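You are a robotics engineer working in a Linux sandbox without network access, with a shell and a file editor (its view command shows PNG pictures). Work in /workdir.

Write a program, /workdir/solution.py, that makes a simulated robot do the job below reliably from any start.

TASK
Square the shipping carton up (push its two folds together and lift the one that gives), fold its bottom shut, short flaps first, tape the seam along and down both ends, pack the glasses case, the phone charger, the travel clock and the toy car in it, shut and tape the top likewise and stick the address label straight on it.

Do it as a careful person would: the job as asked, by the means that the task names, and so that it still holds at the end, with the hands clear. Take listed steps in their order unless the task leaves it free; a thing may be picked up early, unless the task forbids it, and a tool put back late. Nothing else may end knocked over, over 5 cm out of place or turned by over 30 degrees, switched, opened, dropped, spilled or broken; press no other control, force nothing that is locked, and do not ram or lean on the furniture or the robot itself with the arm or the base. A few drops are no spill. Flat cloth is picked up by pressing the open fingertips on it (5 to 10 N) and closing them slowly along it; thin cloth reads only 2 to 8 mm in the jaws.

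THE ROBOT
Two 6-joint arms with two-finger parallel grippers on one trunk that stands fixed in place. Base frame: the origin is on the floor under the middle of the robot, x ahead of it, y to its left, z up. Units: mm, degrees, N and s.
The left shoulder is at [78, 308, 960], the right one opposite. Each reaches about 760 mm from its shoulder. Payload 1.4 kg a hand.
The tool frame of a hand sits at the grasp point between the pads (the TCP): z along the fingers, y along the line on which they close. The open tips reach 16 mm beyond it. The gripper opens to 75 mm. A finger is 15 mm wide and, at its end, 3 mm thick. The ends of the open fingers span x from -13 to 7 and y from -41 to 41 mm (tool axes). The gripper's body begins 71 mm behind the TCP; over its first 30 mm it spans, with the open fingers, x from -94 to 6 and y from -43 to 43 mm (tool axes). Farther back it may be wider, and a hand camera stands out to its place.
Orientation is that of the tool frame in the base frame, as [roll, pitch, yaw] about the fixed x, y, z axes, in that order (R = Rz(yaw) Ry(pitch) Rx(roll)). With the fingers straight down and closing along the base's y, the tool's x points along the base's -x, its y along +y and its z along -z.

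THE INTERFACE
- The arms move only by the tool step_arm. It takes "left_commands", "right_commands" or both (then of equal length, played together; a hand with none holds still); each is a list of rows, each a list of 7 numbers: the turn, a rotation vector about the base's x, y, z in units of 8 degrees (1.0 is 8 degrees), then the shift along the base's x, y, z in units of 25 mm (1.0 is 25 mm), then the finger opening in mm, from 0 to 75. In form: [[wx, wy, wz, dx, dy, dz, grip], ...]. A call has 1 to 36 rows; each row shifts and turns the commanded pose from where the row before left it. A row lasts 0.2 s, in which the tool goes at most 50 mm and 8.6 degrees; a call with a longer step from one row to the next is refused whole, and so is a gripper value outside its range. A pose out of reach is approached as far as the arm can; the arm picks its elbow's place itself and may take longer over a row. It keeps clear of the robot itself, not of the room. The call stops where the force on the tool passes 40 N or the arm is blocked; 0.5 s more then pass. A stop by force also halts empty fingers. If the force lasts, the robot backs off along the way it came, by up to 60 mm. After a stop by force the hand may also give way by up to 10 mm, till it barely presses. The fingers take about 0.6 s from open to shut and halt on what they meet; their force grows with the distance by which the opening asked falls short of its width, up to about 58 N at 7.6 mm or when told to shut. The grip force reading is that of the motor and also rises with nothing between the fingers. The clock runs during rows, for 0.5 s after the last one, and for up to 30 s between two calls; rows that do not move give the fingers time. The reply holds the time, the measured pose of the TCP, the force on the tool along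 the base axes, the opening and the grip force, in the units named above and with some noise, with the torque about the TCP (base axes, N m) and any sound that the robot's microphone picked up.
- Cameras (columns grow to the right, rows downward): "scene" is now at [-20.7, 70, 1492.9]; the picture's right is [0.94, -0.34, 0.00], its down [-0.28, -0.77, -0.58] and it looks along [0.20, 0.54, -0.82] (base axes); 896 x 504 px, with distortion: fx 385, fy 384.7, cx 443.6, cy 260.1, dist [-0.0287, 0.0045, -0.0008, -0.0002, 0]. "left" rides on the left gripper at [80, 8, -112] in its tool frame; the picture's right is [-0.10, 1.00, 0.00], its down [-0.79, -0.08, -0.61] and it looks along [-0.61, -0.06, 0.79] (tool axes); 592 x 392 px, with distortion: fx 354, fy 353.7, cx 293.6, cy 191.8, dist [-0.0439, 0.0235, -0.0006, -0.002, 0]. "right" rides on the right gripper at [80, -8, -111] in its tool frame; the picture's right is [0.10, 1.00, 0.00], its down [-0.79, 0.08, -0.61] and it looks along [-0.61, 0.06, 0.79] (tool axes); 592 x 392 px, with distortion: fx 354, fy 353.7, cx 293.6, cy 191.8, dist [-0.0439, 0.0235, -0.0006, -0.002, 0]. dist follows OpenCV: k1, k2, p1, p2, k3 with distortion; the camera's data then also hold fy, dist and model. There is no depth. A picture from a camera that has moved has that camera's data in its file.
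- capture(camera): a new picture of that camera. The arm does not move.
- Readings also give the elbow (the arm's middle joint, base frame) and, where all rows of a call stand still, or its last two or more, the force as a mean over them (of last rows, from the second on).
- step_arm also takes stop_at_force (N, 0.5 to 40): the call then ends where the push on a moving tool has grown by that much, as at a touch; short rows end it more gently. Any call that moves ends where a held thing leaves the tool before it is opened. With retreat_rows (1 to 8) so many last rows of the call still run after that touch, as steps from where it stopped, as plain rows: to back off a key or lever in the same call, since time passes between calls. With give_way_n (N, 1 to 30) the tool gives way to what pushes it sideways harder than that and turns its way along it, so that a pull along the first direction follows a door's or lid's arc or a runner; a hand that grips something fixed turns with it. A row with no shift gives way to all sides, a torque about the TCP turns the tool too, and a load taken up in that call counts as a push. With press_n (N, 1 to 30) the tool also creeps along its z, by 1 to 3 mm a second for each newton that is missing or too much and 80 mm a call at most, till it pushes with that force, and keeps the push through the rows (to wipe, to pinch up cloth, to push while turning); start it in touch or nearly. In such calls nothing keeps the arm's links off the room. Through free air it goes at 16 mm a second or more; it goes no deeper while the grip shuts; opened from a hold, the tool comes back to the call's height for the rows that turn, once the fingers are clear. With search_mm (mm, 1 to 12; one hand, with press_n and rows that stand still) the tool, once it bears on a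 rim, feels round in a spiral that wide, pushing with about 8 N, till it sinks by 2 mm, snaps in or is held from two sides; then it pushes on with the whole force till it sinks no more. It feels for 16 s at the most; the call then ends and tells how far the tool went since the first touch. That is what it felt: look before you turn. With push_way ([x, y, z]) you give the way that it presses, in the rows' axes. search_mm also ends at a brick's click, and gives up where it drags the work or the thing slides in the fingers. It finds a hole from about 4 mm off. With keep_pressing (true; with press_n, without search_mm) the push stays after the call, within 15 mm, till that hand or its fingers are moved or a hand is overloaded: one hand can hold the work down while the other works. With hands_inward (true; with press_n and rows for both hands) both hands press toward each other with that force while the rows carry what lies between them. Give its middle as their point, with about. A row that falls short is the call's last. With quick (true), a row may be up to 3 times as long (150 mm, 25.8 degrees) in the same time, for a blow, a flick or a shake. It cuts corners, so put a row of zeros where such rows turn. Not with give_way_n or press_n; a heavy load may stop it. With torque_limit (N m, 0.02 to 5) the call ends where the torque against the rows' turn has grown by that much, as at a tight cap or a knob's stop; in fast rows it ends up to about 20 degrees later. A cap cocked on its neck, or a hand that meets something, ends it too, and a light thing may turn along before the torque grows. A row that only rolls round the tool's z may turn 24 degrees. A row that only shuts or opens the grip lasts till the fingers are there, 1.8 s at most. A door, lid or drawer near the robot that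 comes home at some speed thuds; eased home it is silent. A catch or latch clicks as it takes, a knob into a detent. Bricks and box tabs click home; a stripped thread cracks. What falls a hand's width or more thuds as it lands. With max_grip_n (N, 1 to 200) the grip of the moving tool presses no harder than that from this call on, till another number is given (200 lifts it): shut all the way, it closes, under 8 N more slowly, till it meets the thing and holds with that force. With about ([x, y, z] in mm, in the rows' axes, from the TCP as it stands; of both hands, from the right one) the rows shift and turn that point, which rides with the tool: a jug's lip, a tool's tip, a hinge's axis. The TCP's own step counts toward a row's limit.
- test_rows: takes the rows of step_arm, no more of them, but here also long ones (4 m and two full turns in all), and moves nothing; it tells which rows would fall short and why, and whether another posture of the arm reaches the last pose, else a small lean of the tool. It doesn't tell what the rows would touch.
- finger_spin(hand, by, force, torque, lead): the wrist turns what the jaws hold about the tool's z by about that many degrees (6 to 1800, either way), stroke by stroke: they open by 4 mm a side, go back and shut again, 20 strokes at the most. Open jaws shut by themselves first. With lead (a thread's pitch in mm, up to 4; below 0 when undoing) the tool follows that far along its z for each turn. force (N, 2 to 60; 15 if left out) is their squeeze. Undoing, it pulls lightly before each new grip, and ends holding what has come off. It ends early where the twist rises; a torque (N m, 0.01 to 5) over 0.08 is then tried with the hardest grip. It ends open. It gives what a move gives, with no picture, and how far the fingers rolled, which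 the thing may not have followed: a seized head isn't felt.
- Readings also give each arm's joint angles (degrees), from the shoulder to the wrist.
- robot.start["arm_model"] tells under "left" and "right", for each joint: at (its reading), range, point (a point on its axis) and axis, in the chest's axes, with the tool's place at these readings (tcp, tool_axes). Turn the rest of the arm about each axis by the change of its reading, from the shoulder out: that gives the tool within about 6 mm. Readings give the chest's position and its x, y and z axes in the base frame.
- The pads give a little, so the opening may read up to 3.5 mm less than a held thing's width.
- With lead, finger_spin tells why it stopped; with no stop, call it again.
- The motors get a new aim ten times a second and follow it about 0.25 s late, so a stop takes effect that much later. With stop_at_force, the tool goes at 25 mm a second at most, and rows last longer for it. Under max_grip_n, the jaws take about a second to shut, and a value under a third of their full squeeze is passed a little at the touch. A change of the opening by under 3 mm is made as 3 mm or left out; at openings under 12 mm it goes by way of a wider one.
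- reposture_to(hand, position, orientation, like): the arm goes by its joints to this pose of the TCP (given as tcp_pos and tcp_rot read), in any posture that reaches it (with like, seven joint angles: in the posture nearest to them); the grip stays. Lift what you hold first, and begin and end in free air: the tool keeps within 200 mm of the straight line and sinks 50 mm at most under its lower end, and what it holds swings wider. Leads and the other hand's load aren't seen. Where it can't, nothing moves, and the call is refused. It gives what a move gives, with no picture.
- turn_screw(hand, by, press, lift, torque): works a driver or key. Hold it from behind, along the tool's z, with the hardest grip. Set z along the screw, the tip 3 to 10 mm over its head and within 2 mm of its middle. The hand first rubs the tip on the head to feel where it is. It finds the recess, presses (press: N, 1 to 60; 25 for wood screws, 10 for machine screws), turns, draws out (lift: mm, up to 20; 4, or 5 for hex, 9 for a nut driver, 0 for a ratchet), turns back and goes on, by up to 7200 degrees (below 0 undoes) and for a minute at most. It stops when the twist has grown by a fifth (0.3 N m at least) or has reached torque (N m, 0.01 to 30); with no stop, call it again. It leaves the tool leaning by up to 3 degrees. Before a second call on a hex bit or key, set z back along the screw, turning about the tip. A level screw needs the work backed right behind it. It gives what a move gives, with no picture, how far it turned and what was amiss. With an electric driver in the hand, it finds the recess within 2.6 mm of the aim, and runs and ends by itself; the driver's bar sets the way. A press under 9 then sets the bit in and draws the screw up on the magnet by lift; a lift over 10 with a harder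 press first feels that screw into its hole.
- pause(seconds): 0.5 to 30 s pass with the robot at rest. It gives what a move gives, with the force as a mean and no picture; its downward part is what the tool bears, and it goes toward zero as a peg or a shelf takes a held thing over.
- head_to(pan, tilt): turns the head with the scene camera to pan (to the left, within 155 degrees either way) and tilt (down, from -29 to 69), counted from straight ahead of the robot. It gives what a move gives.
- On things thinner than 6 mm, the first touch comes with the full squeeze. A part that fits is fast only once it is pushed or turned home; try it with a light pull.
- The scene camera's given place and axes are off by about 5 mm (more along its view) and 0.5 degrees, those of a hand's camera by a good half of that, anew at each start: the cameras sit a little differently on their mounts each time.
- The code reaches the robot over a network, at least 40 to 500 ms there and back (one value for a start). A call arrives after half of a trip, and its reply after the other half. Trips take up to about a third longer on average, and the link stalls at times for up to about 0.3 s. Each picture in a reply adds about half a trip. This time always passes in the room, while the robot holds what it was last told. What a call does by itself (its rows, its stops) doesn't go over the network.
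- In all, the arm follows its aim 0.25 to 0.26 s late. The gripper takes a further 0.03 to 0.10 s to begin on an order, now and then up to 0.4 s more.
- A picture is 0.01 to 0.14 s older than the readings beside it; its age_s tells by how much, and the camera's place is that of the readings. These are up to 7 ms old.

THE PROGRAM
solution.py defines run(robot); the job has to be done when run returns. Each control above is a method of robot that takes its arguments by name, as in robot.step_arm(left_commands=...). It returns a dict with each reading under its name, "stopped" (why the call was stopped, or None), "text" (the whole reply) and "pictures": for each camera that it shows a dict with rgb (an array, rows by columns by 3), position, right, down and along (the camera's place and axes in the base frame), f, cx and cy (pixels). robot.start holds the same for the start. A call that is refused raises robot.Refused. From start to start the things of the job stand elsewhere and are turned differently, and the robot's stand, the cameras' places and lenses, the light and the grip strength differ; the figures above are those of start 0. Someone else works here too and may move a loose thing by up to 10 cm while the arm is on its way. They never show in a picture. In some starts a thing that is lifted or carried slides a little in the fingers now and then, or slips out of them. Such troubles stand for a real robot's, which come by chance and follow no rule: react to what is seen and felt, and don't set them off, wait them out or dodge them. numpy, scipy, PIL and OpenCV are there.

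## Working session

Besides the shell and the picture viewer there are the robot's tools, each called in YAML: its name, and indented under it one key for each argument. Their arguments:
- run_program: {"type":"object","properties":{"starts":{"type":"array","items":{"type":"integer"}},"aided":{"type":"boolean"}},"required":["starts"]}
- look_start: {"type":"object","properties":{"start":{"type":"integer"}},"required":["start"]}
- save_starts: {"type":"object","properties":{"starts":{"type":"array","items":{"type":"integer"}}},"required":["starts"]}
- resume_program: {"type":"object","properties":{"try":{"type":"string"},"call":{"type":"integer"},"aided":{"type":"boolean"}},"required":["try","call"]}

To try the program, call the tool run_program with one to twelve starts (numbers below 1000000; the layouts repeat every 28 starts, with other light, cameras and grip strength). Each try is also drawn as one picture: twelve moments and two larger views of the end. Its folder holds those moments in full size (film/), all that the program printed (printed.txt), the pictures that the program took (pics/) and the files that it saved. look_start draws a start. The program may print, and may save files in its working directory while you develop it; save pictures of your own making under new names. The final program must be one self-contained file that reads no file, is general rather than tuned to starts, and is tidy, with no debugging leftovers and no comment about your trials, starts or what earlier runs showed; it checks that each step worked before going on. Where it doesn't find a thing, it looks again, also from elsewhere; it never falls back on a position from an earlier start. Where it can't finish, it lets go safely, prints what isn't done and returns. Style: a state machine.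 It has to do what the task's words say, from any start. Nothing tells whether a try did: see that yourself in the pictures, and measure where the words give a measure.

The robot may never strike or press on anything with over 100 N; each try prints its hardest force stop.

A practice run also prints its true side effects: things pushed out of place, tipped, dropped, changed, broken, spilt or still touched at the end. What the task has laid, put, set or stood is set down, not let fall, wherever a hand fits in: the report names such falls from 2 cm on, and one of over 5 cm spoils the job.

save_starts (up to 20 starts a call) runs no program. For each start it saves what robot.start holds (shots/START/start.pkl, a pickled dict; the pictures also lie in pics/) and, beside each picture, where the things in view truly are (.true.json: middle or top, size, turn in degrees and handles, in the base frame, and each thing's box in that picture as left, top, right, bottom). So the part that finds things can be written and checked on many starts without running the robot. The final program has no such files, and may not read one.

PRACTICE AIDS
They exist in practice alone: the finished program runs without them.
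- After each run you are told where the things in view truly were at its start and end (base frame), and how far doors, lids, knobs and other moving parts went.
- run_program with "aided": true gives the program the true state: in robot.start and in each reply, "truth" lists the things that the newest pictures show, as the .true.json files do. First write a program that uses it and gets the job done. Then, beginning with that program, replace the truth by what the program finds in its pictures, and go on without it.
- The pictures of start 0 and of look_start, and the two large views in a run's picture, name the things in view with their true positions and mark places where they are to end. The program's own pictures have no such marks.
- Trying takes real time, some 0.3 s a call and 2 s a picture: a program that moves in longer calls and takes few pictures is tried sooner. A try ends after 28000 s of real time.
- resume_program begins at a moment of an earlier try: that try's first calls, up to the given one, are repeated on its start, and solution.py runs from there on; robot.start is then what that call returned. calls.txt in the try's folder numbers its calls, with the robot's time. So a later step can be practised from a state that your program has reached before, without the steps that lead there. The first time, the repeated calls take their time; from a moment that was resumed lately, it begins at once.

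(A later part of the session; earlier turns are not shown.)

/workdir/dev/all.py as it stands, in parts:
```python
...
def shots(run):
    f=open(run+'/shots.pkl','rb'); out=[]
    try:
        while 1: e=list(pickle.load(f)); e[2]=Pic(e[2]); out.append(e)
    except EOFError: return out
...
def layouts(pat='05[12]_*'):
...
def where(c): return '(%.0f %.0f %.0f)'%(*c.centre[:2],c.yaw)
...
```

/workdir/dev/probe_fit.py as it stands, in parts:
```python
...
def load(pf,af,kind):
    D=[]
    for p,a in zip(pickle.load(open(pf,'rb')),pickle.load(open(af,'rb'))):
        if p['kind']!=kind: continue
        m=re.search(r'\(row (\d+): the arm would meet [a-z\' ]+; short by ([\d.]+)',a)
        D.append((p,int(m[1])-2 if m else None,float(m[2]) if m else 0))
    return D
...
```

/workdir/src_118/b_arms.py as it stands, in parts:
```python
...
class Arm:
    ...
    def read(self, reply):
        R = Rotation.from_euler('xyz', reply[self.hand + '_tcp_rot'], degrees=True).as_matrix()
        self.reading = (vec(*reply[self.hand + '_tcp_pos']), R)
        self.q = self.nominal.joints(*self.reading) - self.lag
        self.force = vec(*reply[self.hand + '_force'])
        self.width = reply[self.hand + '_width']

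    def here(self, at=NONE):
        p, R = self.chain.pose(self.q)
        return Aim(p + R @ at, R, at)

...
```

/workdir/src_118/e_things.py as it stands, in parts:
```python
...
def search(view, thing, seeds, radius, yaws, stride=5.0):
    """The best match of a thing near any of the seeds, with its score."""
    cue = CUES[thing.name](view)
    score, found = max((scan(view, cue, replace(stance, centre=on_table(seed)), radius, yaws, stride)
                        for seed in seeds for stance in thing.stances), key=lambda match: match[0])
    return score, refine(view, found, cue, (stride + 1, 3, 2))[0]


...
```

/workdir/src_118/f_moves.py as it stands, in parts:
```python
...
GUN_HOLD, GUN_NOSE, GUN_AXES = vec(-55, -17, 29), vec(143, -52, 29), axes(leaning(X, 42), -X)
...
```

View /workdir/runs/118_start129/film.png

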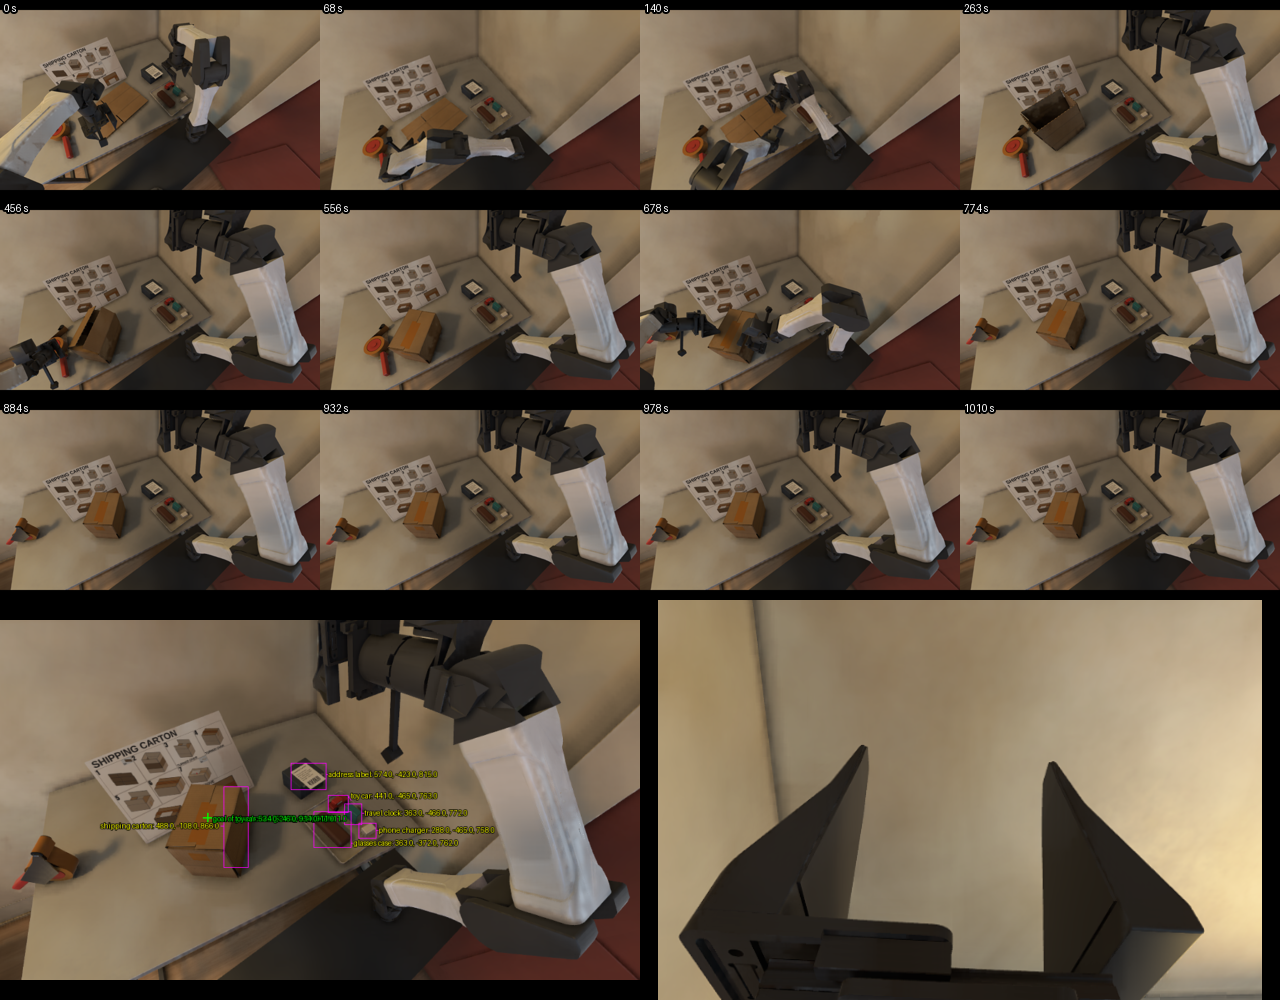

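```bash
cd /workdir && sed -n 418,473p src/g_job.py; sed -n 565,619p src/g_job.py
```

```text
            raise Setback('the hand has missed the tape gun')
        seat = handle_end(self.eyes.view('left'))
        if not 2 < seat < 11:
            raise Setback('the tape gun sits badly in the hand')
        del self.things['gun']
        body.left.take_up(replace(GUN, thing=rest, way_back=way_back))
        body.go(left=above.by(grip=0), step=8)
        return seat

    def tape(self):
        carton, body = self.make_room([taping]), self.body
        seat = self.take_gun()
        self.make_sure_of('carton')
        self.begin(taping(carton))
        view = self.eyes.view('left')
        if not -3 < handle_end(view) - seat < 5:
            raise Setback('the tape gun has slid in the fingers')
        offset = seam_offset(view, body.left.here(), carton) + (0, 6, -6)[self.bad_strips % 3]
        gun, holder = (choice.aims for choice in self.plan(taping(carton, offset)).values())
        self.intended = with_flaps(carton, short=90, long=90)
        body.go(right=holder[1:5], step=6)
        body.reach(left=gun[5], step=8)
        body.go(left=gun[6:13], step=6, turn=3)
        body.settle('left', tolerance=3)
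        wall = body.feel('left', carton.R[:, 0], gun[13])
        body.go(left=[aim.by(wall) for aim in gun[13:]], right=holder[13:], step=6, turn=3)
        self.park('right')
        self.put_back('left')
        self.check_tape(carton.upper)
        self.strips += 1
        if self.strips % 2:
            self.things['carton'] = self.things['carton'].end_for_end()

    def check_tape(self, flaps_before):
        """See that the tape runs along the seam, as far as it should by now, and down the near end."""
        carton, view = with_flaps(self.find_carton(), short=90, long=90), self.eyes.view()
        along, across, _ = carton.R.T
        on_top = tape_shows(view, on_seam(carton, np.arange(-100, 101 * (self.strips % 2), 10)[:, None], 0), across)
        self.things['carton'] = carton if on_top.mean() > 0.4 else replace(carton, upper=flaps_before)
        end = on_seam(carton, -LENGTH / 2 - BOARD, np.arange(-45, -9, 5)[:, None])
        if dot(unit(end[0] - view.p), along) < 0.2:
            self.begin(peering('left', end[-1], self.things['carton'], along))
            view = self.eyes.view('left')
        if not on_top.all() or tape_shows(view, end, across).mean() < 0.8:
            self.bad_strips += 1
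            raise Setback('the tape has not stuck all the way')

    def tidy_gun(self):
        self.look_at_gun()
        for _ in range(3):
            if self.things['gun'].way_to(self.gun_home) > 30:
                self.slide_gun(self.gun_home)
        if self.things['gun'].way_to(self.gun_home) > 35:
            raise Setback('the tape gun is not in its place')
        self.gun_back = True

        body.right.load = Load()
        self.approach(left=waiting)
        body.go(left=[press.by(Z * 6, push=NONE), press], step=8)
        self.labelled = True
        body.go(right=[laid.by(grip=away.grip), away], step=4)
        body.go(left=waiting)

    def smooth_label(self):
        label = self.find_label(self.find_carton())
        if not label:
            self.label_hold, self.labelled = None, False
            raise Setback('the label is not on the carton')
        carton = self.perform(smoothing(label), None)
        label = self.find_label(carton)
        if not label or abs(wrap(label.yaw - carton.yaw, 90)) > 8:
            raise Setback('the label does not lie straight on the carton')
        self.smoothed = True

    def note_fall(self, arm):
        """What has slipped from a hand lies about under it."""
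        carton, (_, grasp) = self.things['carton'], arm.load.way_back
        thing = arm.load.thing.moved((arm.here().tcp - grasp.tcp) * (1, 1, 0))
        if thing.name in GOODS and (abs((thing.centre - carton.centre) @ carton.R) < (LENGTH / 2, WIDTH / 2, 1)).all():
            print(f'The {thing.name} has slipped into the carton.')
            self.packed.append(thing.name)
        else:
            self.things[thing.name] = thing
            self.fallen.add(thing.name)
        arm.let_go()

    def recover(self):
        """Get the hands free and clear, and see how things stand."""
        for hand, arm in self.body.arms.items():
            if arm.load.thing:
                self.body.move(rest=3, **{hand: arm.here()})
            if arm.load.thing and arm.width < 8:
                self.note_fall(arm)
            if not len(arm.load.balls):
                self.body.move(**{hand: arm.here().by(grip=min(75, arm.width + 25))})
        self.body.back_off(self.obstacles())
        for hand, arm in self.body.arms.items():
            if arm.load.thing:
                self.park(OTHER[hand])
                self.put_back(hand)
        if self.things:
            self.find_carton()

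    def give_up(self):
        with suppress(Setback, self.robot.Refused):
            self.recover()
        for hand, arm in self.body.arms.items():
            if len(arm.load.balls):
                self.body.set_down(hand)
        self.body.back_off(self.obstacles())
        print('Not done:', ', '.join(self.not_done()))
```

```bash
cd /workdir && grep -l "left hand): the held thing left" runs/{09,1}*/log.txt | while read f; do grep -H "SETBACK.*left hand): the held thing left" $f | sed 's/the arm was stopped.*one)//' | cut -c1-150; done; echo; grep -H "SETBACK.*\(slid in\|sits badly\|right hand): the held\|not in the hand\)" runs/1{05,09,13,18}*/log.txt | sed 's/the arm was stopped.*one)//' | cut -c1-150; echo; grep -c "tape has not stuck" runs/1{05,09,13,18}*/log.txt | grep -v ":0"; grep -n "'gun'" src/e_things.py; sed -n 236,263p src/f_moves.py
```

```text
runs/091_start44/log.txt:SETBACK  ['tape', 'take_gun', 'go']
runs/091_start45/log.txt:SETBACK  ['tape', 'take_gun', 'go']
runs/091_start49/log.txt:SETBACK  ['tape', 'put_back', 'approach', 'travel', 'follow', 'go']
runs/091_start51/log.txt:SETBACK  ['tip_over', 'perform', 'go']
runs/094_start60/log.txt:SETBACK  ['fold_short_flaps', 'perform', 'insist', 'go']
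runs/094_start63/log.txt:SETBACK  ['tape', 'begin', 'approach', 'travel', 'travel', 'follow', 'go']
runs/095_start68/log.txt:SETBACK  ['tape', 'begin', 'approach', 'travel', 'travel', 'follow', 'go']
runs/095_start76/log.txt:SETBACK  ['tape', 'begin', 'approach', 'travel', 'travel', 'follow', 'go']
runs/100_start82/log.txt:SETBACK  ['tape', 'put_back', 'go']
runs/105_start94/log.txt:SETBACK  ['tape', 'put_back', 'approach', 'travel', 'follow', 'go']
runs/109_start105/log.txt:SETBACK  ['tape', 'put_back', 'approach', 'travel', 'follow', 'go']
runs/113_start118/log.txt:SETBACK  ['tape', 'put_back', 'approach', 'travel', 'follow', 'go']
runs/113_start119/log.txt:SETBACK  ['tip_over', 'make_room', 'shift_carton', 'perform', 'go']
runs/118_start128/log.txt:SETBACK  ['tape', 'put_back', 'approach', 'travel', 'follow', 'go']
runs/118_start129/log.txt:SETBACK  ['tape', 'put_back', 'approach', 'travel', 'follow', 'go']

runs/113_start117/log.txt:SETBACK  ['tip_over', 'perform', 'go']
runs/118_start128/log.txt:SETBACK  ['pack', 'go']

runs/105_start90/log.txt:2
runs/113_start119/log.txt:1
runs/118_start129/log.txt:1
14:    'gun': Blocks(upright((-90, -17, 29), (125, 20, 30))) + TAPE_ROLL,
26:    'gun': SHAPES['gun'] + Blocks(upright((115, -30, 29), (82, 70, 58)), upright((35, -5, 29), (130, 90, 58))),
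31:        'label': whiteness, 'gun': brownness, 'case': leather, 'charger': whiteness, 'clock': tealness, 'car': redness}
275:    find(Thing('gun', NONE), blobs(view, redness(view), 790, 110, 3), 56, range(0, 360, 8), 8)
# The tape gun in the left hand, whose fingers slant along the handle toward the roller.
GUN_HOLD, GUN_NOSE, GUN_AXES = vec(-55, -17, 29), vec(143, -52, 29), axes(leaning(X, 42), -X)
GUN_BALLS = np.array([(*vec(35, 8, 29) + 30 * heading(angle), 30) for angle in range(0, 360, 60)]
                     + [(x, y, z, 13) for x, y in ((143, -52), (125, -30), (105, -5)) for z in (13, 45)]
                     + [(x, -17, 29, 17) for x in range(-140, -20, 25)]
                     + [(x, -34 - x / 10, 3, 5) for x in range(-30, 120, 36)], float)
GUN = Load(4.1, (vec(25, -2, 29) - GUN_HOLD) @ GUN_AXES, carried(GUN_BALLS, -GUN_HOLD @ GUN_AXES, GUN_AXES.T))
ROLLER = (GUN_NOSE - GUN_HOLD) @ GUN_AXES
# The roller's way: along the seam and above it, the handle's lean ahead, and the push ahead and down.
# On the end wall the gun is tilted back till its blade cuts.
STROKE = ((-89, 10, 56, 1.5, 8), (-100, 14, 56, 0, 0), (-134, 12, 56, 0, 0), (-134, -23, 56, 0, 0),
          (-117, -23, 56, -6, 0), (-118, -61, 56, -6, 1), (-120, -61, 45, -7, 0), (-124, -61, 33, -7, 0),
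          (-143, -56, 38, 0, 0), (-143, 20, 42, 0, 0))


def on_seam(carton, along, up):
    return carton.frame[0] + carton.R[:, 0] * along + Z * (LONG_HINGE + BOARD / 2 + up)


def fetching(gun, carton):
    """The left hand comes down on the handle of the lying gun."""
    def path(ahead, rise):
        grasp = Aim(gun.point(*GUN_HOLD), gun.R @ GUN_AXES, grip=60, near=carton.blocks)
        return [grasp.by(gun.R[:, 0] * ahead + Z * rise), grasp]

    return {'left': Ways(path, (-20, 0, 60), (45, 60, 70))}
```

```bash
cd /workdir && sed -n 1,110p src/e_things.py; grep -n "def search" -A62 src/e_things.py
```

```text
# ---------------------------------------------------------------- the things

LENGTH, WIDTH, BOARD, FLAP, SLOT = 220.0, 150.0, 3.7, 76.0, 6.0
LONG_HINGE, SHORT_HINGE = 50.7, 46.8             # from the middle of the walls
LEAFLET_LEAN = 33.0
TAPE_ROLL = Blocks(*(upright((35, 8, 29), (108, 21.5, 50), yaw) for yaw in np.arange(0, 180, 22.5)))

SHAPES = {
    'table': Blocks(upright((0, 0, -1), (1200, 820, 2))),
    'leaflet': Blocks((rot(X, -LEAFLET_LEAN) @ Z * 148.5, rot(X, -LEAFLET_LEAN), (210, 1, 148.5))),
    'tray': Blocks(upright((0, 0, 13), (240, 200, 2))),
    'feeder': Blocks(upright((0, 10, 37), (120, 100, 74))),
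    'label': Blocks(upright((0, 0, 74.5), (76, 114, 1))),
    'gun': Blocks(upright((-90, -17, 29), (125, 20, 30))) + TAPE_ROLL,
    'case': rounded((0, 0, 22), vec(145, 54, 36), 9),
    'charger': Blocks(upright((0, 0, 31), (30, 42, 2))),
    'clock': rounded((0, 0, 32), vec(56, 28, 56), 5),
    'toppled clock': rounded((0, 0, 18), vec(56, 56, 28), 5),
    'car': Blocks(upright((0, 0, 22), (30, 75, 15)), upright((0, 7, 35), (26, 38, 12))),
}
# What is in the arms' way, where that is more; nothing is known of the room on either side of the table.
BULK = {
    'table': Blocks(upright((-700, -200, 0), (200, 1600, 2000)), upright((700, -200, 0), (200, 1600, 2000))),
    'tray': Blocks(upright((0, 0, 7), (240, 200, 14))),
    'feeder': Blocks(upright((0, 0, 37), (120, 118, 74))),
    'gun': SHAPES['gun'] + Blocks(upright((115, -30, 29), (82, 70, 58)), upright((35, -5, 29), (130, 90, 58))),
    'charger': Blocks(upright((0, 0, 18), (30, 42, 28))),
    'car': Blocks(upright((0, 0, 23), (40, 76, 38))),
}
CUES = {'carton': brownness, 'table': colour, 'leaflet': whiteness, 'tray': colour, 'feeder': darkness,
        'label': whiteness, 'gun': brownness, 'case': leather, 'charger': whiteness, 'clock': tealness, 'car': redness}
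# The scores from which a match in a view of the whole table is beyond doubt.
CONVINCING = dict.fromkeys(CUES, 0.52) | {'clock': 0.42, 'leaflet': 0.48, 'charger': 0.72, 'label': 0.7}


@dataclass
class Thing:
    """A rigid thing on the table."""
    name: str
    centre: np.ndarray
    yaw: float = 0.0
    toppled: bool = field(default=False, kw_only=True)

    @cached_property
    def R(self):
        return rot(Z, self.yaw)

    @property
    def shape(self):
        return 'toppled ' * self.toppled + self.name

    @property
    def stances(self):
        """The ways in which the thing may have come to rest."""
        stances = (replace(self, toppled=toppled) for toppled in (False, True))
        return [stance for stance in stances if not stance.toppled or stance.shape in SHAPES]

    @property
    def blocks(self):
        return SHAPES[self.shape].placed(self.centre, self.R)

    @property
    def bulk(self):
        return BULK[self.name].placed(self.centre, self.R) if self.name in BULK else self.blocks

    @property
    def middle(self):
        outline = self.blocks.balls(10)[:, :3]
        return (outline.min(axis=0) + outline.max(axis=0)) / 2

    @property
    def place(self):
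        return vec(*self.centre[:2], self.yaw)

    def at(self, place):
        return replace(self, centre=on_table(place), yaw=place[2])

    def point(self, *local):
        return self.centre + self.R @ local

    def way_to(self, other):
        """How far it is to another place, where a degree counts as two millimetres."""
        return math.hypot(norm(other.centre - self.centre), 2 * wrap(other.yaw - self.yaw))

    def moved(self, shift, turn=0.0):
        return replace(self, centre=self.centre + shift, yaw=self.yaw + turn)


@dataclass
class Flap:
    """The hinge of a flap: its middle, the ways along it, into the carton and up the open flap, and its length."""
    hinge: np.ndarray
    along: np.ndarray
    inward: np.ndarray
    up: np.ndarray
    length: float

    def radial(self, angle):
        return self.up * cos(angle) + self.inward * sin(angle)

    def normal(self, angle):
        """The way that the flap's outer face looks."""
        return self.radial(angle - 90)

    def point(self, angle, radius, off=0.0, along=0.0):
        return self.hinge + self.radial(angle) * radius + self.normal(angle) * off + self.along * along

    def block(self, angle):
        return (self.point(angle, FLAP / 2), np.transpose([self.along, self.normal(angle), self.radial(angle)]),
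                (self.length / 2, BOARD / 2, FLAP / 2))
213:def search(view, thing, seeds, radius, yaws, stride=5.0):
214-    """The best match of a thing near any of the seeds, with its score."""
215-    cue = CUES[thing.name](view)
216-    score, found = max((scan(view, cue, replace(stance, centre=on_table(seed)), radius, yaws, stride)
217-                        for seed in seeds for stance in thing.stances), key=lambda match: match[0])
218-    return score, refine(view, found, cue, (stride + 1, 3, 2))[0]
219-
220-
221-def has_moved(view, thing):
222-    """Whether a thing shows clearly better somewhere else than at its place."""
223-    cue, turns = (cardboard(view), vec(0)) if thing.name == 'carton' else (CUES[thing.name](view), vec(0, 180))
224-    here = scan(view, cue, thing, 6, thing.yaw + turns, 6, in_sight=0.3)[0]
225-    elsewhere = scan(view, cue, thing, 108, thing.yaw + turns, 6)[0]
226-    return elsewhere - here > np.clip(0.47 - here, 0.13, 0.25)
227-
228-
229-def match_carton(view, guess, radius, turn):
230-    """The carton's place and shape near a guess, and the share of its outline that shows there."""
231-    cue = cardboard(view)
232-    sprung = [10 < angle < 89.5 for angle in guess.upper]
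233-
234-    def fitted(carton, flaps, reaches):
235-        def changed(by):
236-            shaped = replace(carton, corner=carton.corner + by[3], upper=tuple(carton.upper + by[4:8]))
237-            return shaped.moved(vec(*by[:2], 0), by[2])
238-
239-        def model(by):
240-            bent = changed(by)
241-            frame, bent = bent.frame, replace(bent, lower=tuple(carton.lower + by[8:]))
242-            bent.frame = frame
243-            return [(view, bent.blocks)]
244-
245-        on_flaps = not carton.lying and not any(carton.lower)
246-        play = 10 * carton.slack + 1.5 * carton.stiff
247-        spread = vec(15, 15, 8, play, *flaps * vec(*sprung), *[flaps * on_flaps] * 4) + 0.001
248-        changes, shares = fit_edges(model, [cue], spread, reaches)
249-        return changed(changes), shares[0]
250-
251-    def likelihood(carton):
252-        return evidence(view, cue, carton.blocks) - abs(np.subtract(carton.upper, guess.upper)).sum() / 8
253-
254-    corners = [corner for corner in range(18, 125, 14) if abs(corner - guess.corner) < 2.5 * turn]
255-    yaws = guess.yaw + np.arange(-turn, turn + 1, 6)
256-    matches = sorted((scan(view, cue, replace(guess, corner=corner), radius, yaws, 9)
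257-                      for corner in (corners if guess.slack else [guess.corner])), key=lambda match: -match[0])
258-    carton = max((fitted(match, 0, (8, 5, 3)) for _, match in matches[:3]), key=lambda fit: fit[1])[0]
259-    for side in (3, 1, 0, 2):
260-        if sprung[side]:
261-            angles = range(-6, 90 if side % 2 else 110, 4)
262-            carton = max((carton.with_flap(side, angle) for angle in angles), key=likelihood)
263-    return fitted(carton, 3, (4, 3, 2))
264-
265-
266-def survey(view):
267-    """All things on the table as one view shows them, each with the score of its match."""
268-    found = {}
269-
270-    def find(thing, seeds, radius, yaws, stride):
271-        found[thing.name] = search(view, thing, seeds, radius, yaws, stride)
272-        return found[thing.name][1]
273-
274-    carton = find(Carton('carton', NONE), blobs(view, brownness(view), 750, 300), 48, range(0, 180, 4), 8)
275-    find(Thing('gun', NONE), blobs(view, redness(view), 790, 110, 3), 56, range(0, 360, 8), 8)
```

```bash
cd /workdir; cat > /tmp/t2.py <<'E'
exec(open('/workdir/dev/all.py').read())
for n,j in layouts('zzz'):
    print(n,' '.join('%s%s'%(k,where(j.things[k])) for k in ('table','carton','gun','tray','feeder','leaflet')))
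E
python3 /tmp/t2.py
```

```text
1 table(675 -274 -124) carton(487 -146 -124) gun(692 105 -34) tray(267 -412 -124) feeder(468 -516 -124) leaflet(704 -297 -123)
2 table(766 151 -83) carton(526 128 -58) gun(521 487 -9) tray(573 -264 -76) feeder(792 -198 -73) leaflet(789 138 -79)
3 table(681 73 -86) carton(436 60 -112) gun(458 379 -4) tray(432 -280 -89) feeder(625 -225 -75) leaflet(725 -14 -80)
4 table(646 318 -61) carton(419 193 -49) gun(309 493 41) tray(589 -116 -52) feeder(776 4 -55) leaflet(628 282 -64)
5 table(706 -57 -105) carton(436 8 -104) gun(520 306 -14) tray(280 -361 90) feeder(521 -354 -104) leaflet(668 -55 -104)
6 table(793 -21 -94) carton(504 -43 -101) gun(590 306 3) tray(503 -380 -115) feeder(742 -333 -68) leaflet(771 45 -96)
7 table(753 163 -84) carton(526 156 -80) gun(510 490 -14) tray(553 -170 100) feeder(756 -191 -65) leaflet(781 129 -78)
8 table(690 209 -77) carton(482 130 -76) gun(425 459 28) tray(537 -275 27) feeder(727 -147 -78) leaflet(715 263 -78)
9 table(642 135 -88) carton(465 155 -87) gun(405 430 1) tray(419 -186 -86) feeder(628 -223 -71) leaflet(640 254 -89)
10 table(673 -8 -94) carton(489 -0 -96) gun(485 282 -5) tray(392 -323 -83) feeder(606 -322 -82) leaflet(695 73 -97)
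11 table(770 128 -85) carton(523 93 -95) gun(523 467 -1) tray(555 -276 -65) feeder(766 -227 -79) leaflet(762 89 -91)
12 table(698 -94 -103) carton(428 -10 -117) gun(563 254 -7) tray(386 -367 -96) feeder(580 -434 -96) leaflet(756 -144 -115)
13 table(641 -83 -104) carton(383 33 -125) gun(522 316 -11) tray(255 -410 85) feeder(516 -404 -94) leaflet(574 -67 -107)
14 table(703 181 -81) carton(416 183 -93) gun(466 483 11) tray(508 -142 -80) feeder(709 -146 -106) leaflet(756 236 -92)
15 table(701 249 -79) carton(501 223 14) gun(462 453 16) tray(492 -164 94) feeder(746 -82 132) leaflet(735 342 -92)
16 table(636 236 -77) carton(373 181 -77) gun(342 538 4) tray(489 -177 -80) feeder(701 -110 -87) leaflet(642 282 -81)
17 table(662 -102 -98) carton(512 -62 -78) gun(516 277 -4) tray(364 -418 1) feeder(600 -420 -84) leaflet(702 -41 -86)
18 table(720 98 -82) carton(489 125 -94) gun(434 422 7) tray(523 -277 -97) feeder(767 -222 125) leaflet(697 181 -85)
19 table(809 110 -90) carton(532 151 -93) gun(614 445 -15) tray(517 -230 88) feeder(774 -204 -81) leaflet(763 107 -91)
20 table(772 -20 -99) carton(542 -21 -104) gun(609 335 -30) tray(428 -353 84) feeder(621 -300 -96) leaflet(812 25 -104)
21 table(695 205 -78) carton(456 178 -88) gun(429 513 22) tray(515 -220 91) feeder(724 -130 -53) leaflet(696 204 -82)
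22 table(643 -185 -105) carton(370 -129 -101) gun(474 213 -5) tray(238 -547 -122) feeder(474 -523 -97) leaflet(591 -185 -86)
23 table(629 -272 -124) carton(449 -137 -125) gun(649 111 -34) tray(237 -431 -114) feeder(423 -509 -124) leaflet(653 -288 -124)
24 table(660 231 -77) carton(392 153 -71) gun(357 476 6) tray(484 -150 -79) feeder(705 -132 -95) leaflet(633 246 -68)
25 table(676 -75 -99) carton(482 -96 -97) gun(519 295 6) tray(345 -389 -101) feeder(585 -434 -79) leaflet(714 -64 -83)
27 table(648 -124 -105) carton(447 -52 -89) gun(549 262 -29) tray(316 -388 168) feeder(540 -420 -96) leaflet(702 -105 -114)
```

View /workdir/start0/pics/000_scene.png

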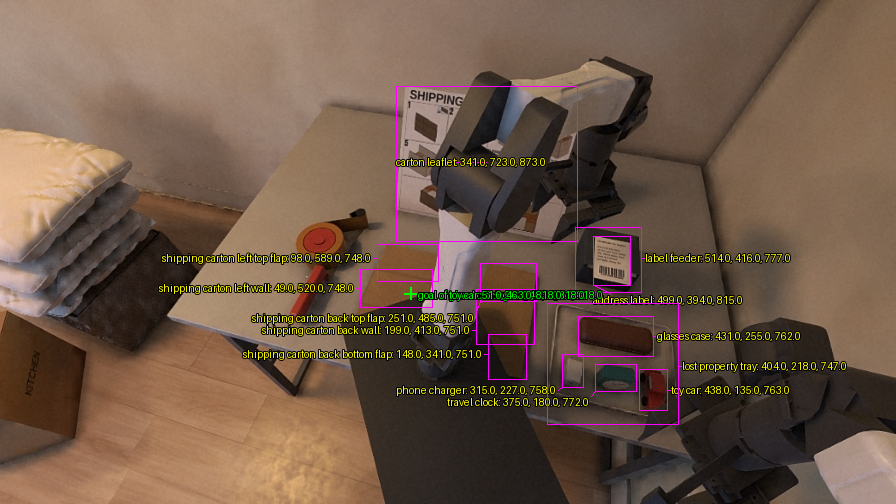

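```bash
cd /workdir && cat dev/pics.py; cat > /tmp/t3.py <<'E'
exec(open('/workdir/dev/all.py').read())
S=shots('runs/118_start129')
for e in S:
    if e[0]>205:
        g=[t for t in e[4] or [] if 'gun' in t['name']]
        print(e[0],e[1],e[5][-2:],g and {k:v for k,v in g[0].items() if k!='name'})
E
python3 /tmp/t3.py | head -22; grep -n "def tape_shows" -A16 src/*.py
```

```text
# pics.py run scale cols call:x0,y0,x1,y1 ... : pictures that a run took, cropped
exec(open('/workdir/dev/all.py').read())
S={e[0]:e for e in shots(sorted(glob.glob('/workdir/runs/'+sys.argv[1]))[-1])}; ims=[]; W=int(sys.argv[2])
for a in sys.argv[4:]:
    n,*c=map(int,a.replace(':',',').split(',')); im=S[n][2]['rgb']
    if c: im=im[c[1]:c[1]+c[2]*2//3,c[0]:c[0]+c[2]]
    im=cv2.resize(big(im),(W,W*2//3),interpolation=cv2.INTER_CUBIC); cv2.putText(im,str(n),(3,14),0,.5,(0,255,255)); ims.append(im)
tile(ims,int(sys.argv[3]))
211 scene ['find_carton', 'view'] []
212 scene ['check_tape', 'view'] []
216 left ['check_tape', 'view'] []
224 scene ['find_carton', 'view'] []
228 left ['look_closely', 'view'] {'centre': [520.0, 271.0, 769.0], 'size': [307.0, 125.0, 58.0], 'yaw': -4.0, 'tilt': 0, 'foot_top_z': [740.0, 798.0], 'handles': [[425.0, 261.0, 769.0]]}
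232 scene ['make_sure_of', 'view'] {'centre': [520.0, 271.0, 769.0], 'size': [307.0, 125.0, 58.0], 'yaw': -4.0, 'tilt': 0, 'foot_top_z': [740.0, 798.0], 'handles': [[425.0, 261.0, 769.0]]}
237 left ['take_gun', 'view'] {'centre': [520.0, 269.0, 769.0], 'size': [307.0, 125.0, 58.0], 'yaw': -4.0, 'tilt': 0, 'foot_top_z': [740.0, 798.0], 'handles': [[425.0, 258.0, 769.0]]}
239 scene ['make_sure_of', 'view'] {'centre': [518.0, 270.0, 826.0], 'size': [307.0, 125.0, 58.0], 'yaw': -4.0, 'tilt': 0, 'foot_top_z': [797.0, 855.0], 'handles': [[423.0, 258.0, 826.0]]}
246 left ['tape', 'view'] {'centre': [400.0, 71.0, 1082.0], 'size': [307.0, 125.0, 58.0], 'yaw': -45.0, 'tilt': 90, 'foot_top_z': [933.0, 1232.0], 'handles': [[342.0, 128.0, 1132.0]]}
266 scene ['find_carton', 'view'] []
271 scene ['make_sure_of', 'view'] {'centre': [751.0, 434.0, 781.0], 'size': [307.0, 125.0, 58.0], 'yaw': -120.0, 'tilt': 90, 'foot_top_z': [643.0, 919.0], 'handles': [[794.0, 510.0, 743.0]]}
276 scene ['find_carton', 'view'] []
278 left ['look_closely', 'view'] {'centre': [751.0, 434.0, 781.0], 'size': [307.0, 125.0, 58.0], 'yaw': -120.0, 'tilt': 90, 'foot_top_z': [643.0, 919.0], 'handles': [[794.0, 510.0, 743.0]]}
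280 scene ['look_closely', 'view'] []
283 left ['look_closely', 'view'] {'centre': [751.0, 434.0, 781.0], 'size': [307.0, 125.0, 58.0], 'yaw': -120.0, 'tilt': 90, 'foot_top_z': [643.0, 919.0], 'handles': [[794.0, 510.0, 743.0]]}
285 scene ['look_closely', 'view'] []
298 scene ['find_carton', 'view'] []
302 left ['look_closely', 'view'] {'centre': [749.0, 434.0, 781.0], 'size': [307.0, 125.0, 58.0], 'yaw': -118.0, 'tilt': 90, 'foot_top_z': [643.0, 919.0], 'handles': [[790.0, 511.0, 743.0]]}
305 scene ['look_closely', 'view'] []
311 left ['look_closely', 'view'] {'centre': [749.0, 434.0, 781.0], 'size': [307.0, 125.0, 58.0], 'yaw': -118.0, 'tilt': 90, 'foot_top_z': [643.0, 919.0], 'handles': [[790.0, 511.0, 743.0]]}
313 scene ['look_closely', 'view'] []
319 left ['look_closely', 'view'] {'centre': [749.0, 434.0, 781.0], 'size': [307.0, 125.0, 58.0], 'yaw': -118.0, 'tilt': 90, 'foot_top_z': [643.0, 919.0], 'handles': [[789.0, 511.0, 743.0]]}
src/e_things.py:297:def tape_shows(view, points, across):
src/e_things.py-298-    """At which points the tape's deeper colour shows to both sides, against the card farther out."""
src/e_things.py-299-    patches = points[:, None] + across * vec(-44, -38, 38, 44, -13, -9, -5, 5, 9, 13)[:, None]
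src/e_things.py-300-    card, one, other = (np.median(tints, axis=1)
src/e_things.py-301-                        for tints in np.hsplit(sample(brownness(view), view.project(patches))[..., 0], (4, 7)))
src/e_things.py-302-    return np.minimum(one, other) - card > 0.35
src/e_things.py-303-
src/e_things.py-304-
src/e_things.py-305-def handle_end(view):
src/e_things.py-306-    """How far the gun's handle stands up in the jaws, in degrees, by where the hand's camera shows its corner."""
src/e_things.py-307-    crimson = cv2.GaussianBlur(view.light @ vec(1, -2, 1), (0, 0), 3) > 0.5
src/e_things.py-308-    _, parts, sizes, _ = cv2.connectedComponentsWithStats(crimson.astype(np.uint8))
src/e_things.py-309-    if sizes[1:, cv2.CC_STAT_AREA].max(initial=0) < 4000:
src/e_things.py-310-        raise Setback('the tape gun is not in the hand')
src/e_things.py-311-    rows, columns = np.nonzero(parts == 1 + sizes[1:, cv2.CC_STAT_AREA].argmax())
src/e_things.py-312-    return rows[np.argsort(2 * columns - rows)[:200]].mean() / (0.059 * view.K[1, 1])
src/e_things.py-313-
```

```bash
cd /workdir && python3 dev/pics.py 118_start129 420 3 212:180,210,200 216 280:0,240,180 283 302 311
```

```text
(no output)
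```

View /tmp/m.png

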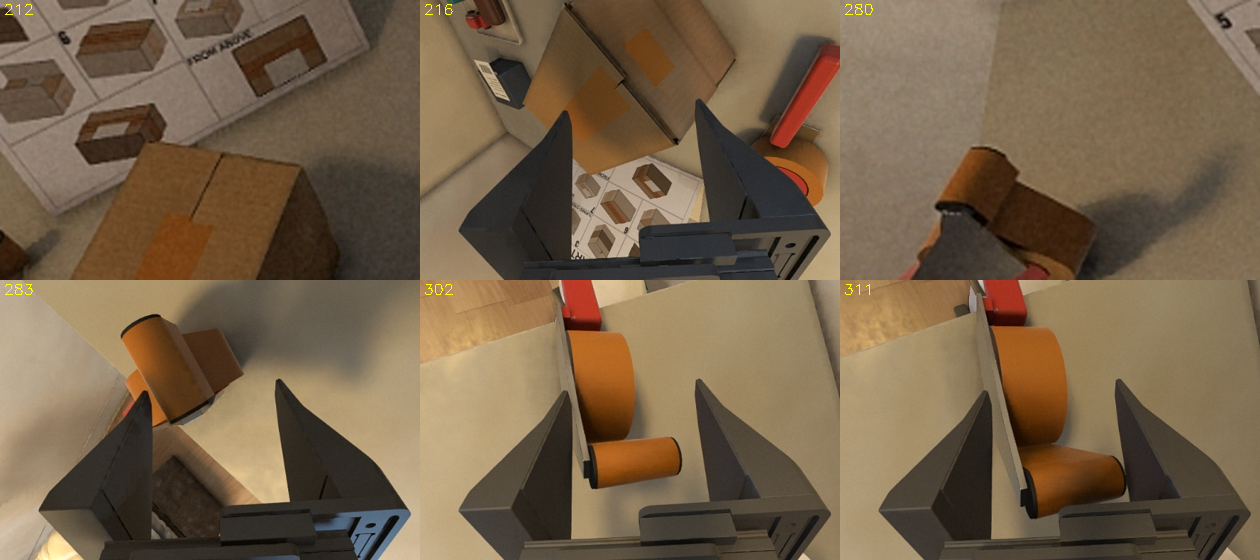

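```bash
cd /workdir && cat > /tmp/t4.py <<'E'
exec(open('/workdir/dev/all.py').read())
import re
for r in '091_start49 094_start63 095_start68 095_start76 100_start82 105_start94 109_start105 113_start118 118_start128 118_start129'.split():
    L=open('runs/%s/log.txt'%r).read().split('\n')
    for i,l in enumerate(L):
        if l.startswith('SETBACK') and 'left hand): the held' in l and "'tape'" in l:
            n=int(L[i+1].split()[2]); t=float(L[i+1].split()[4]); 
            nth=sum(1 for x in L[:i] if ' set_ l' in x and 'w22' in x or 'set_ l' in x and 'w21' in x)
            d=pickle.load(open(glob.glob('runs/%s/s%04d_*'%(r,n))[0],'rb'))[2]; a=d['arms']['left']; h=a.here()
            R=h.R@GUN_AXES.T; o=h.tcp-R@GUN_HOLD
            S=shots('runs/'+r); g=next((t for e in S if e[0]>n for t in e[4] or [] if 'gun' in t['name']),None)
            print(r,n,t,'pick',nth,re.search('row \d+',l).group(),'w%.0f'%a.width,'gun at',o.round(),'tilt %.0f'%np.degrees(np.arccos(R[2,2])),'pitch %.0f'%np.degrees(np.arcsin(R[2,0])),'->',g and (g['centre'],g['yaw'],g['tilt']))
            print('    ',[x[:200] for x in open('runs/%s/calls.txt'%r).read().split('\n') if x.split()[:1] in ([str(n)],[str(n)+':'],[str(n)+'.'])])
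E
python3 /tmp/t4.py; grep -n "def follow" -B2 -A48 src/b_arms.py
```

```text
091_start49 502 1252.4 pick 3 row 20 w0 gun at [470. 539. 868.] tilt 13 pitch 13 -> ([482.0, 490.0, 769.0], 28.0, 0)
     ['502 1252.4 s step_arm']
094_start63 418 1127.1 pick 2 row 9 w0 gun at [ 613.  374. 1011.] tilt 52 pitch -7 -> ([622.0, 413.0, 769.0], -76.0, 0)
     ['418 1127.1 s step_arm']
095_start68 583 1624.8 pick 3 row 7 w0 gun at [572. 175. 922.] tilt 33 pitch 1 -> ([588.0, 226.0, 769.0], -51.0, 0)
     ['583 1624.8 s step_arm']
095_start76 208 467.2 pick 1 row 7 w0 gun at [617. 213. 979.] tilt 42 pitch -11 -> ([625.0, 236.0, 769.0], -39.0, 0)
     ['208 467.2 s step_arm']
100_start82 329 908.3 pick 2 row 9 w0 gun at [557. 353. 787.] tilt 7 pitch 7 -> ([518.0, 346.0, 769.0], -22.0, 0)
     ['329 908.3 s step_arm']
105_start94 270 659.1 pick 1 row 19 w0 gun at [504. 274. 819.] tilt 5 pitch 5 -> ([486.0, 259.0, 769.0], -10.0, 0)
     ['270 659.1 s step_arm']
109_start105 586 1765.7 pick 3 row 20 w0 gun at [448. 535. 836.] tilt 8 pitch 7 -> ([455.0, 451.0, 769.0], 15.0, 0)
     ['586 1765.7 s step_arm']
113_start118 279 749.6 pick 2 row 12 w0 gun at [ 634.  276. 1075.] tilt 60 pitch 5 -> ([820.0, 407.0, 769.0], -109.0, 0)
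     ['279 749.6 s step_arm']
118_start128 284 749.3 pick 2 row 20 w0 gun at [362. 549. 825.] tilt 6 pitch 2 -> ([367.0, 499.0, 769.0], -4.0, 0)
     ['284 749.3 s step_arm']
118_start129 257 634.8 pick 2 row 18 w0 gun at [569. 299. 978.] tilt 24 pitch 20 -> ([751.0, 434.0, 781.0], -120.0, 90)
     ['257 634.8 s step_arm']
423-        return find_route(start, end, is_free, clearance) if len(goals) == 1 else None
424-
425:    def follow(self, route, **goals):
426-        line = np.vstack([joint_line(a, b, 0.3) for a, b in zip(route, route[1:])])
427-        lines = dict(zip(goals, np.hsplit(line, len(goals))))
428-        poses = [self.arms[hand].chain.pose(lines[hand]) for hand in goals]
429-        rows = np.max([np.maximum(norm(np.diff(p, axis=0)) / 40, norm(rotvec(R[1:] @ R[:-1].transpose(0, 2, 1))) / 7.2)
430-                       for p, R in poses], axis=0).cumsum()
431-        marks = np.searchsorted(rows, np.arange(0.5, rows[-1] - 0.3))
432-        self.go(step=48, turn=8.4, **{hand: [*map(self.arms[hand].posture, lines[hand][marks]), goal.by(grip=None)]
433-                                      for hand, goal in goals.items()})
434-
435-    def travel(self, obstacles, **goals):
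436-        """Take hands to their goals through free air: together if the straight way is free, else one by one."""
437-        def gap_to_other(hand):
438-            arm, other = self.arms[hand], self.arms[OTHER[hand]]
439-            return gaps_between(arm.balls(arm.joints(goals[hand])), other.balls(other.q)).min()
440-
441-        singles = [{hand: goals[hand]} for hand in sorted(goals, key=gap_to_other)[::-1] if gap_to_other(hand) > 0]
442-        for margin, movers in itertools.product((22, 8, 0), [goals] * (len(goals) - 1) + singles):
443-            route = self.route(obstacles, margin, **movers)
444-            if route:
445-                self.follow(route, **movers)
446-                for hand in goals.keys() - movers.keys():
447-                    self.travel(obstacles, **{hand: goals[hand]})
448-                return
449-        raise Setback('the arm has no free way')
450-
451-    def back_off(self, obstacles):
452-        """End all pushing, and draw each hand that is near something straight away from it."""
453-        for hand, arm in self.arms.items():
454-            here, arm.bias = arm.here(), np.zeros(6)
455-            now = self.clearance(obstacles, **{hand: arm.q})
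456-            ways = np.vstack([Z, -here.R[:, 2], unit(np.random.default_rng(0).normal(size=(80, 3)))])
457-            shifts = ways[:, None] * np.arange(6, 61, 6)[:, None] * (now.min() < 25)
458-            q = arm.joints(here.by(shifts))
459-            gaps = self.clearance(obstacles, **{hand: q})
460-            nearer = np.minimum(gaps - np.minimum(now, 15), 0).min(axis=(1, 2))
461-            merit = np.minimum(gaps[:, -1], 40).mean(axis=1) + 2 * nearer + 5 * np.minimum(joint_room(q[:, -1]), 0)
462-            self.move(step=10, **{hand: [here, here.by(shifts[merit.argmax(), -1])]})/tmp/t4.py:12: SyntaxWarning: invalid escape sequence '\d'
  print(r,n,t,'pick',nth,re.search('row \d+',l).group(),'w%.0f'%a.width,'gun at',o.round(),'tilt %.0f'%np.degrees(np.arccos(R[2,2])),'pitch %.0f'%np.degrees(np.arcsin(R[2,0])),'->',g and (g['centre'],g['yaw'],g['tilt']))
```

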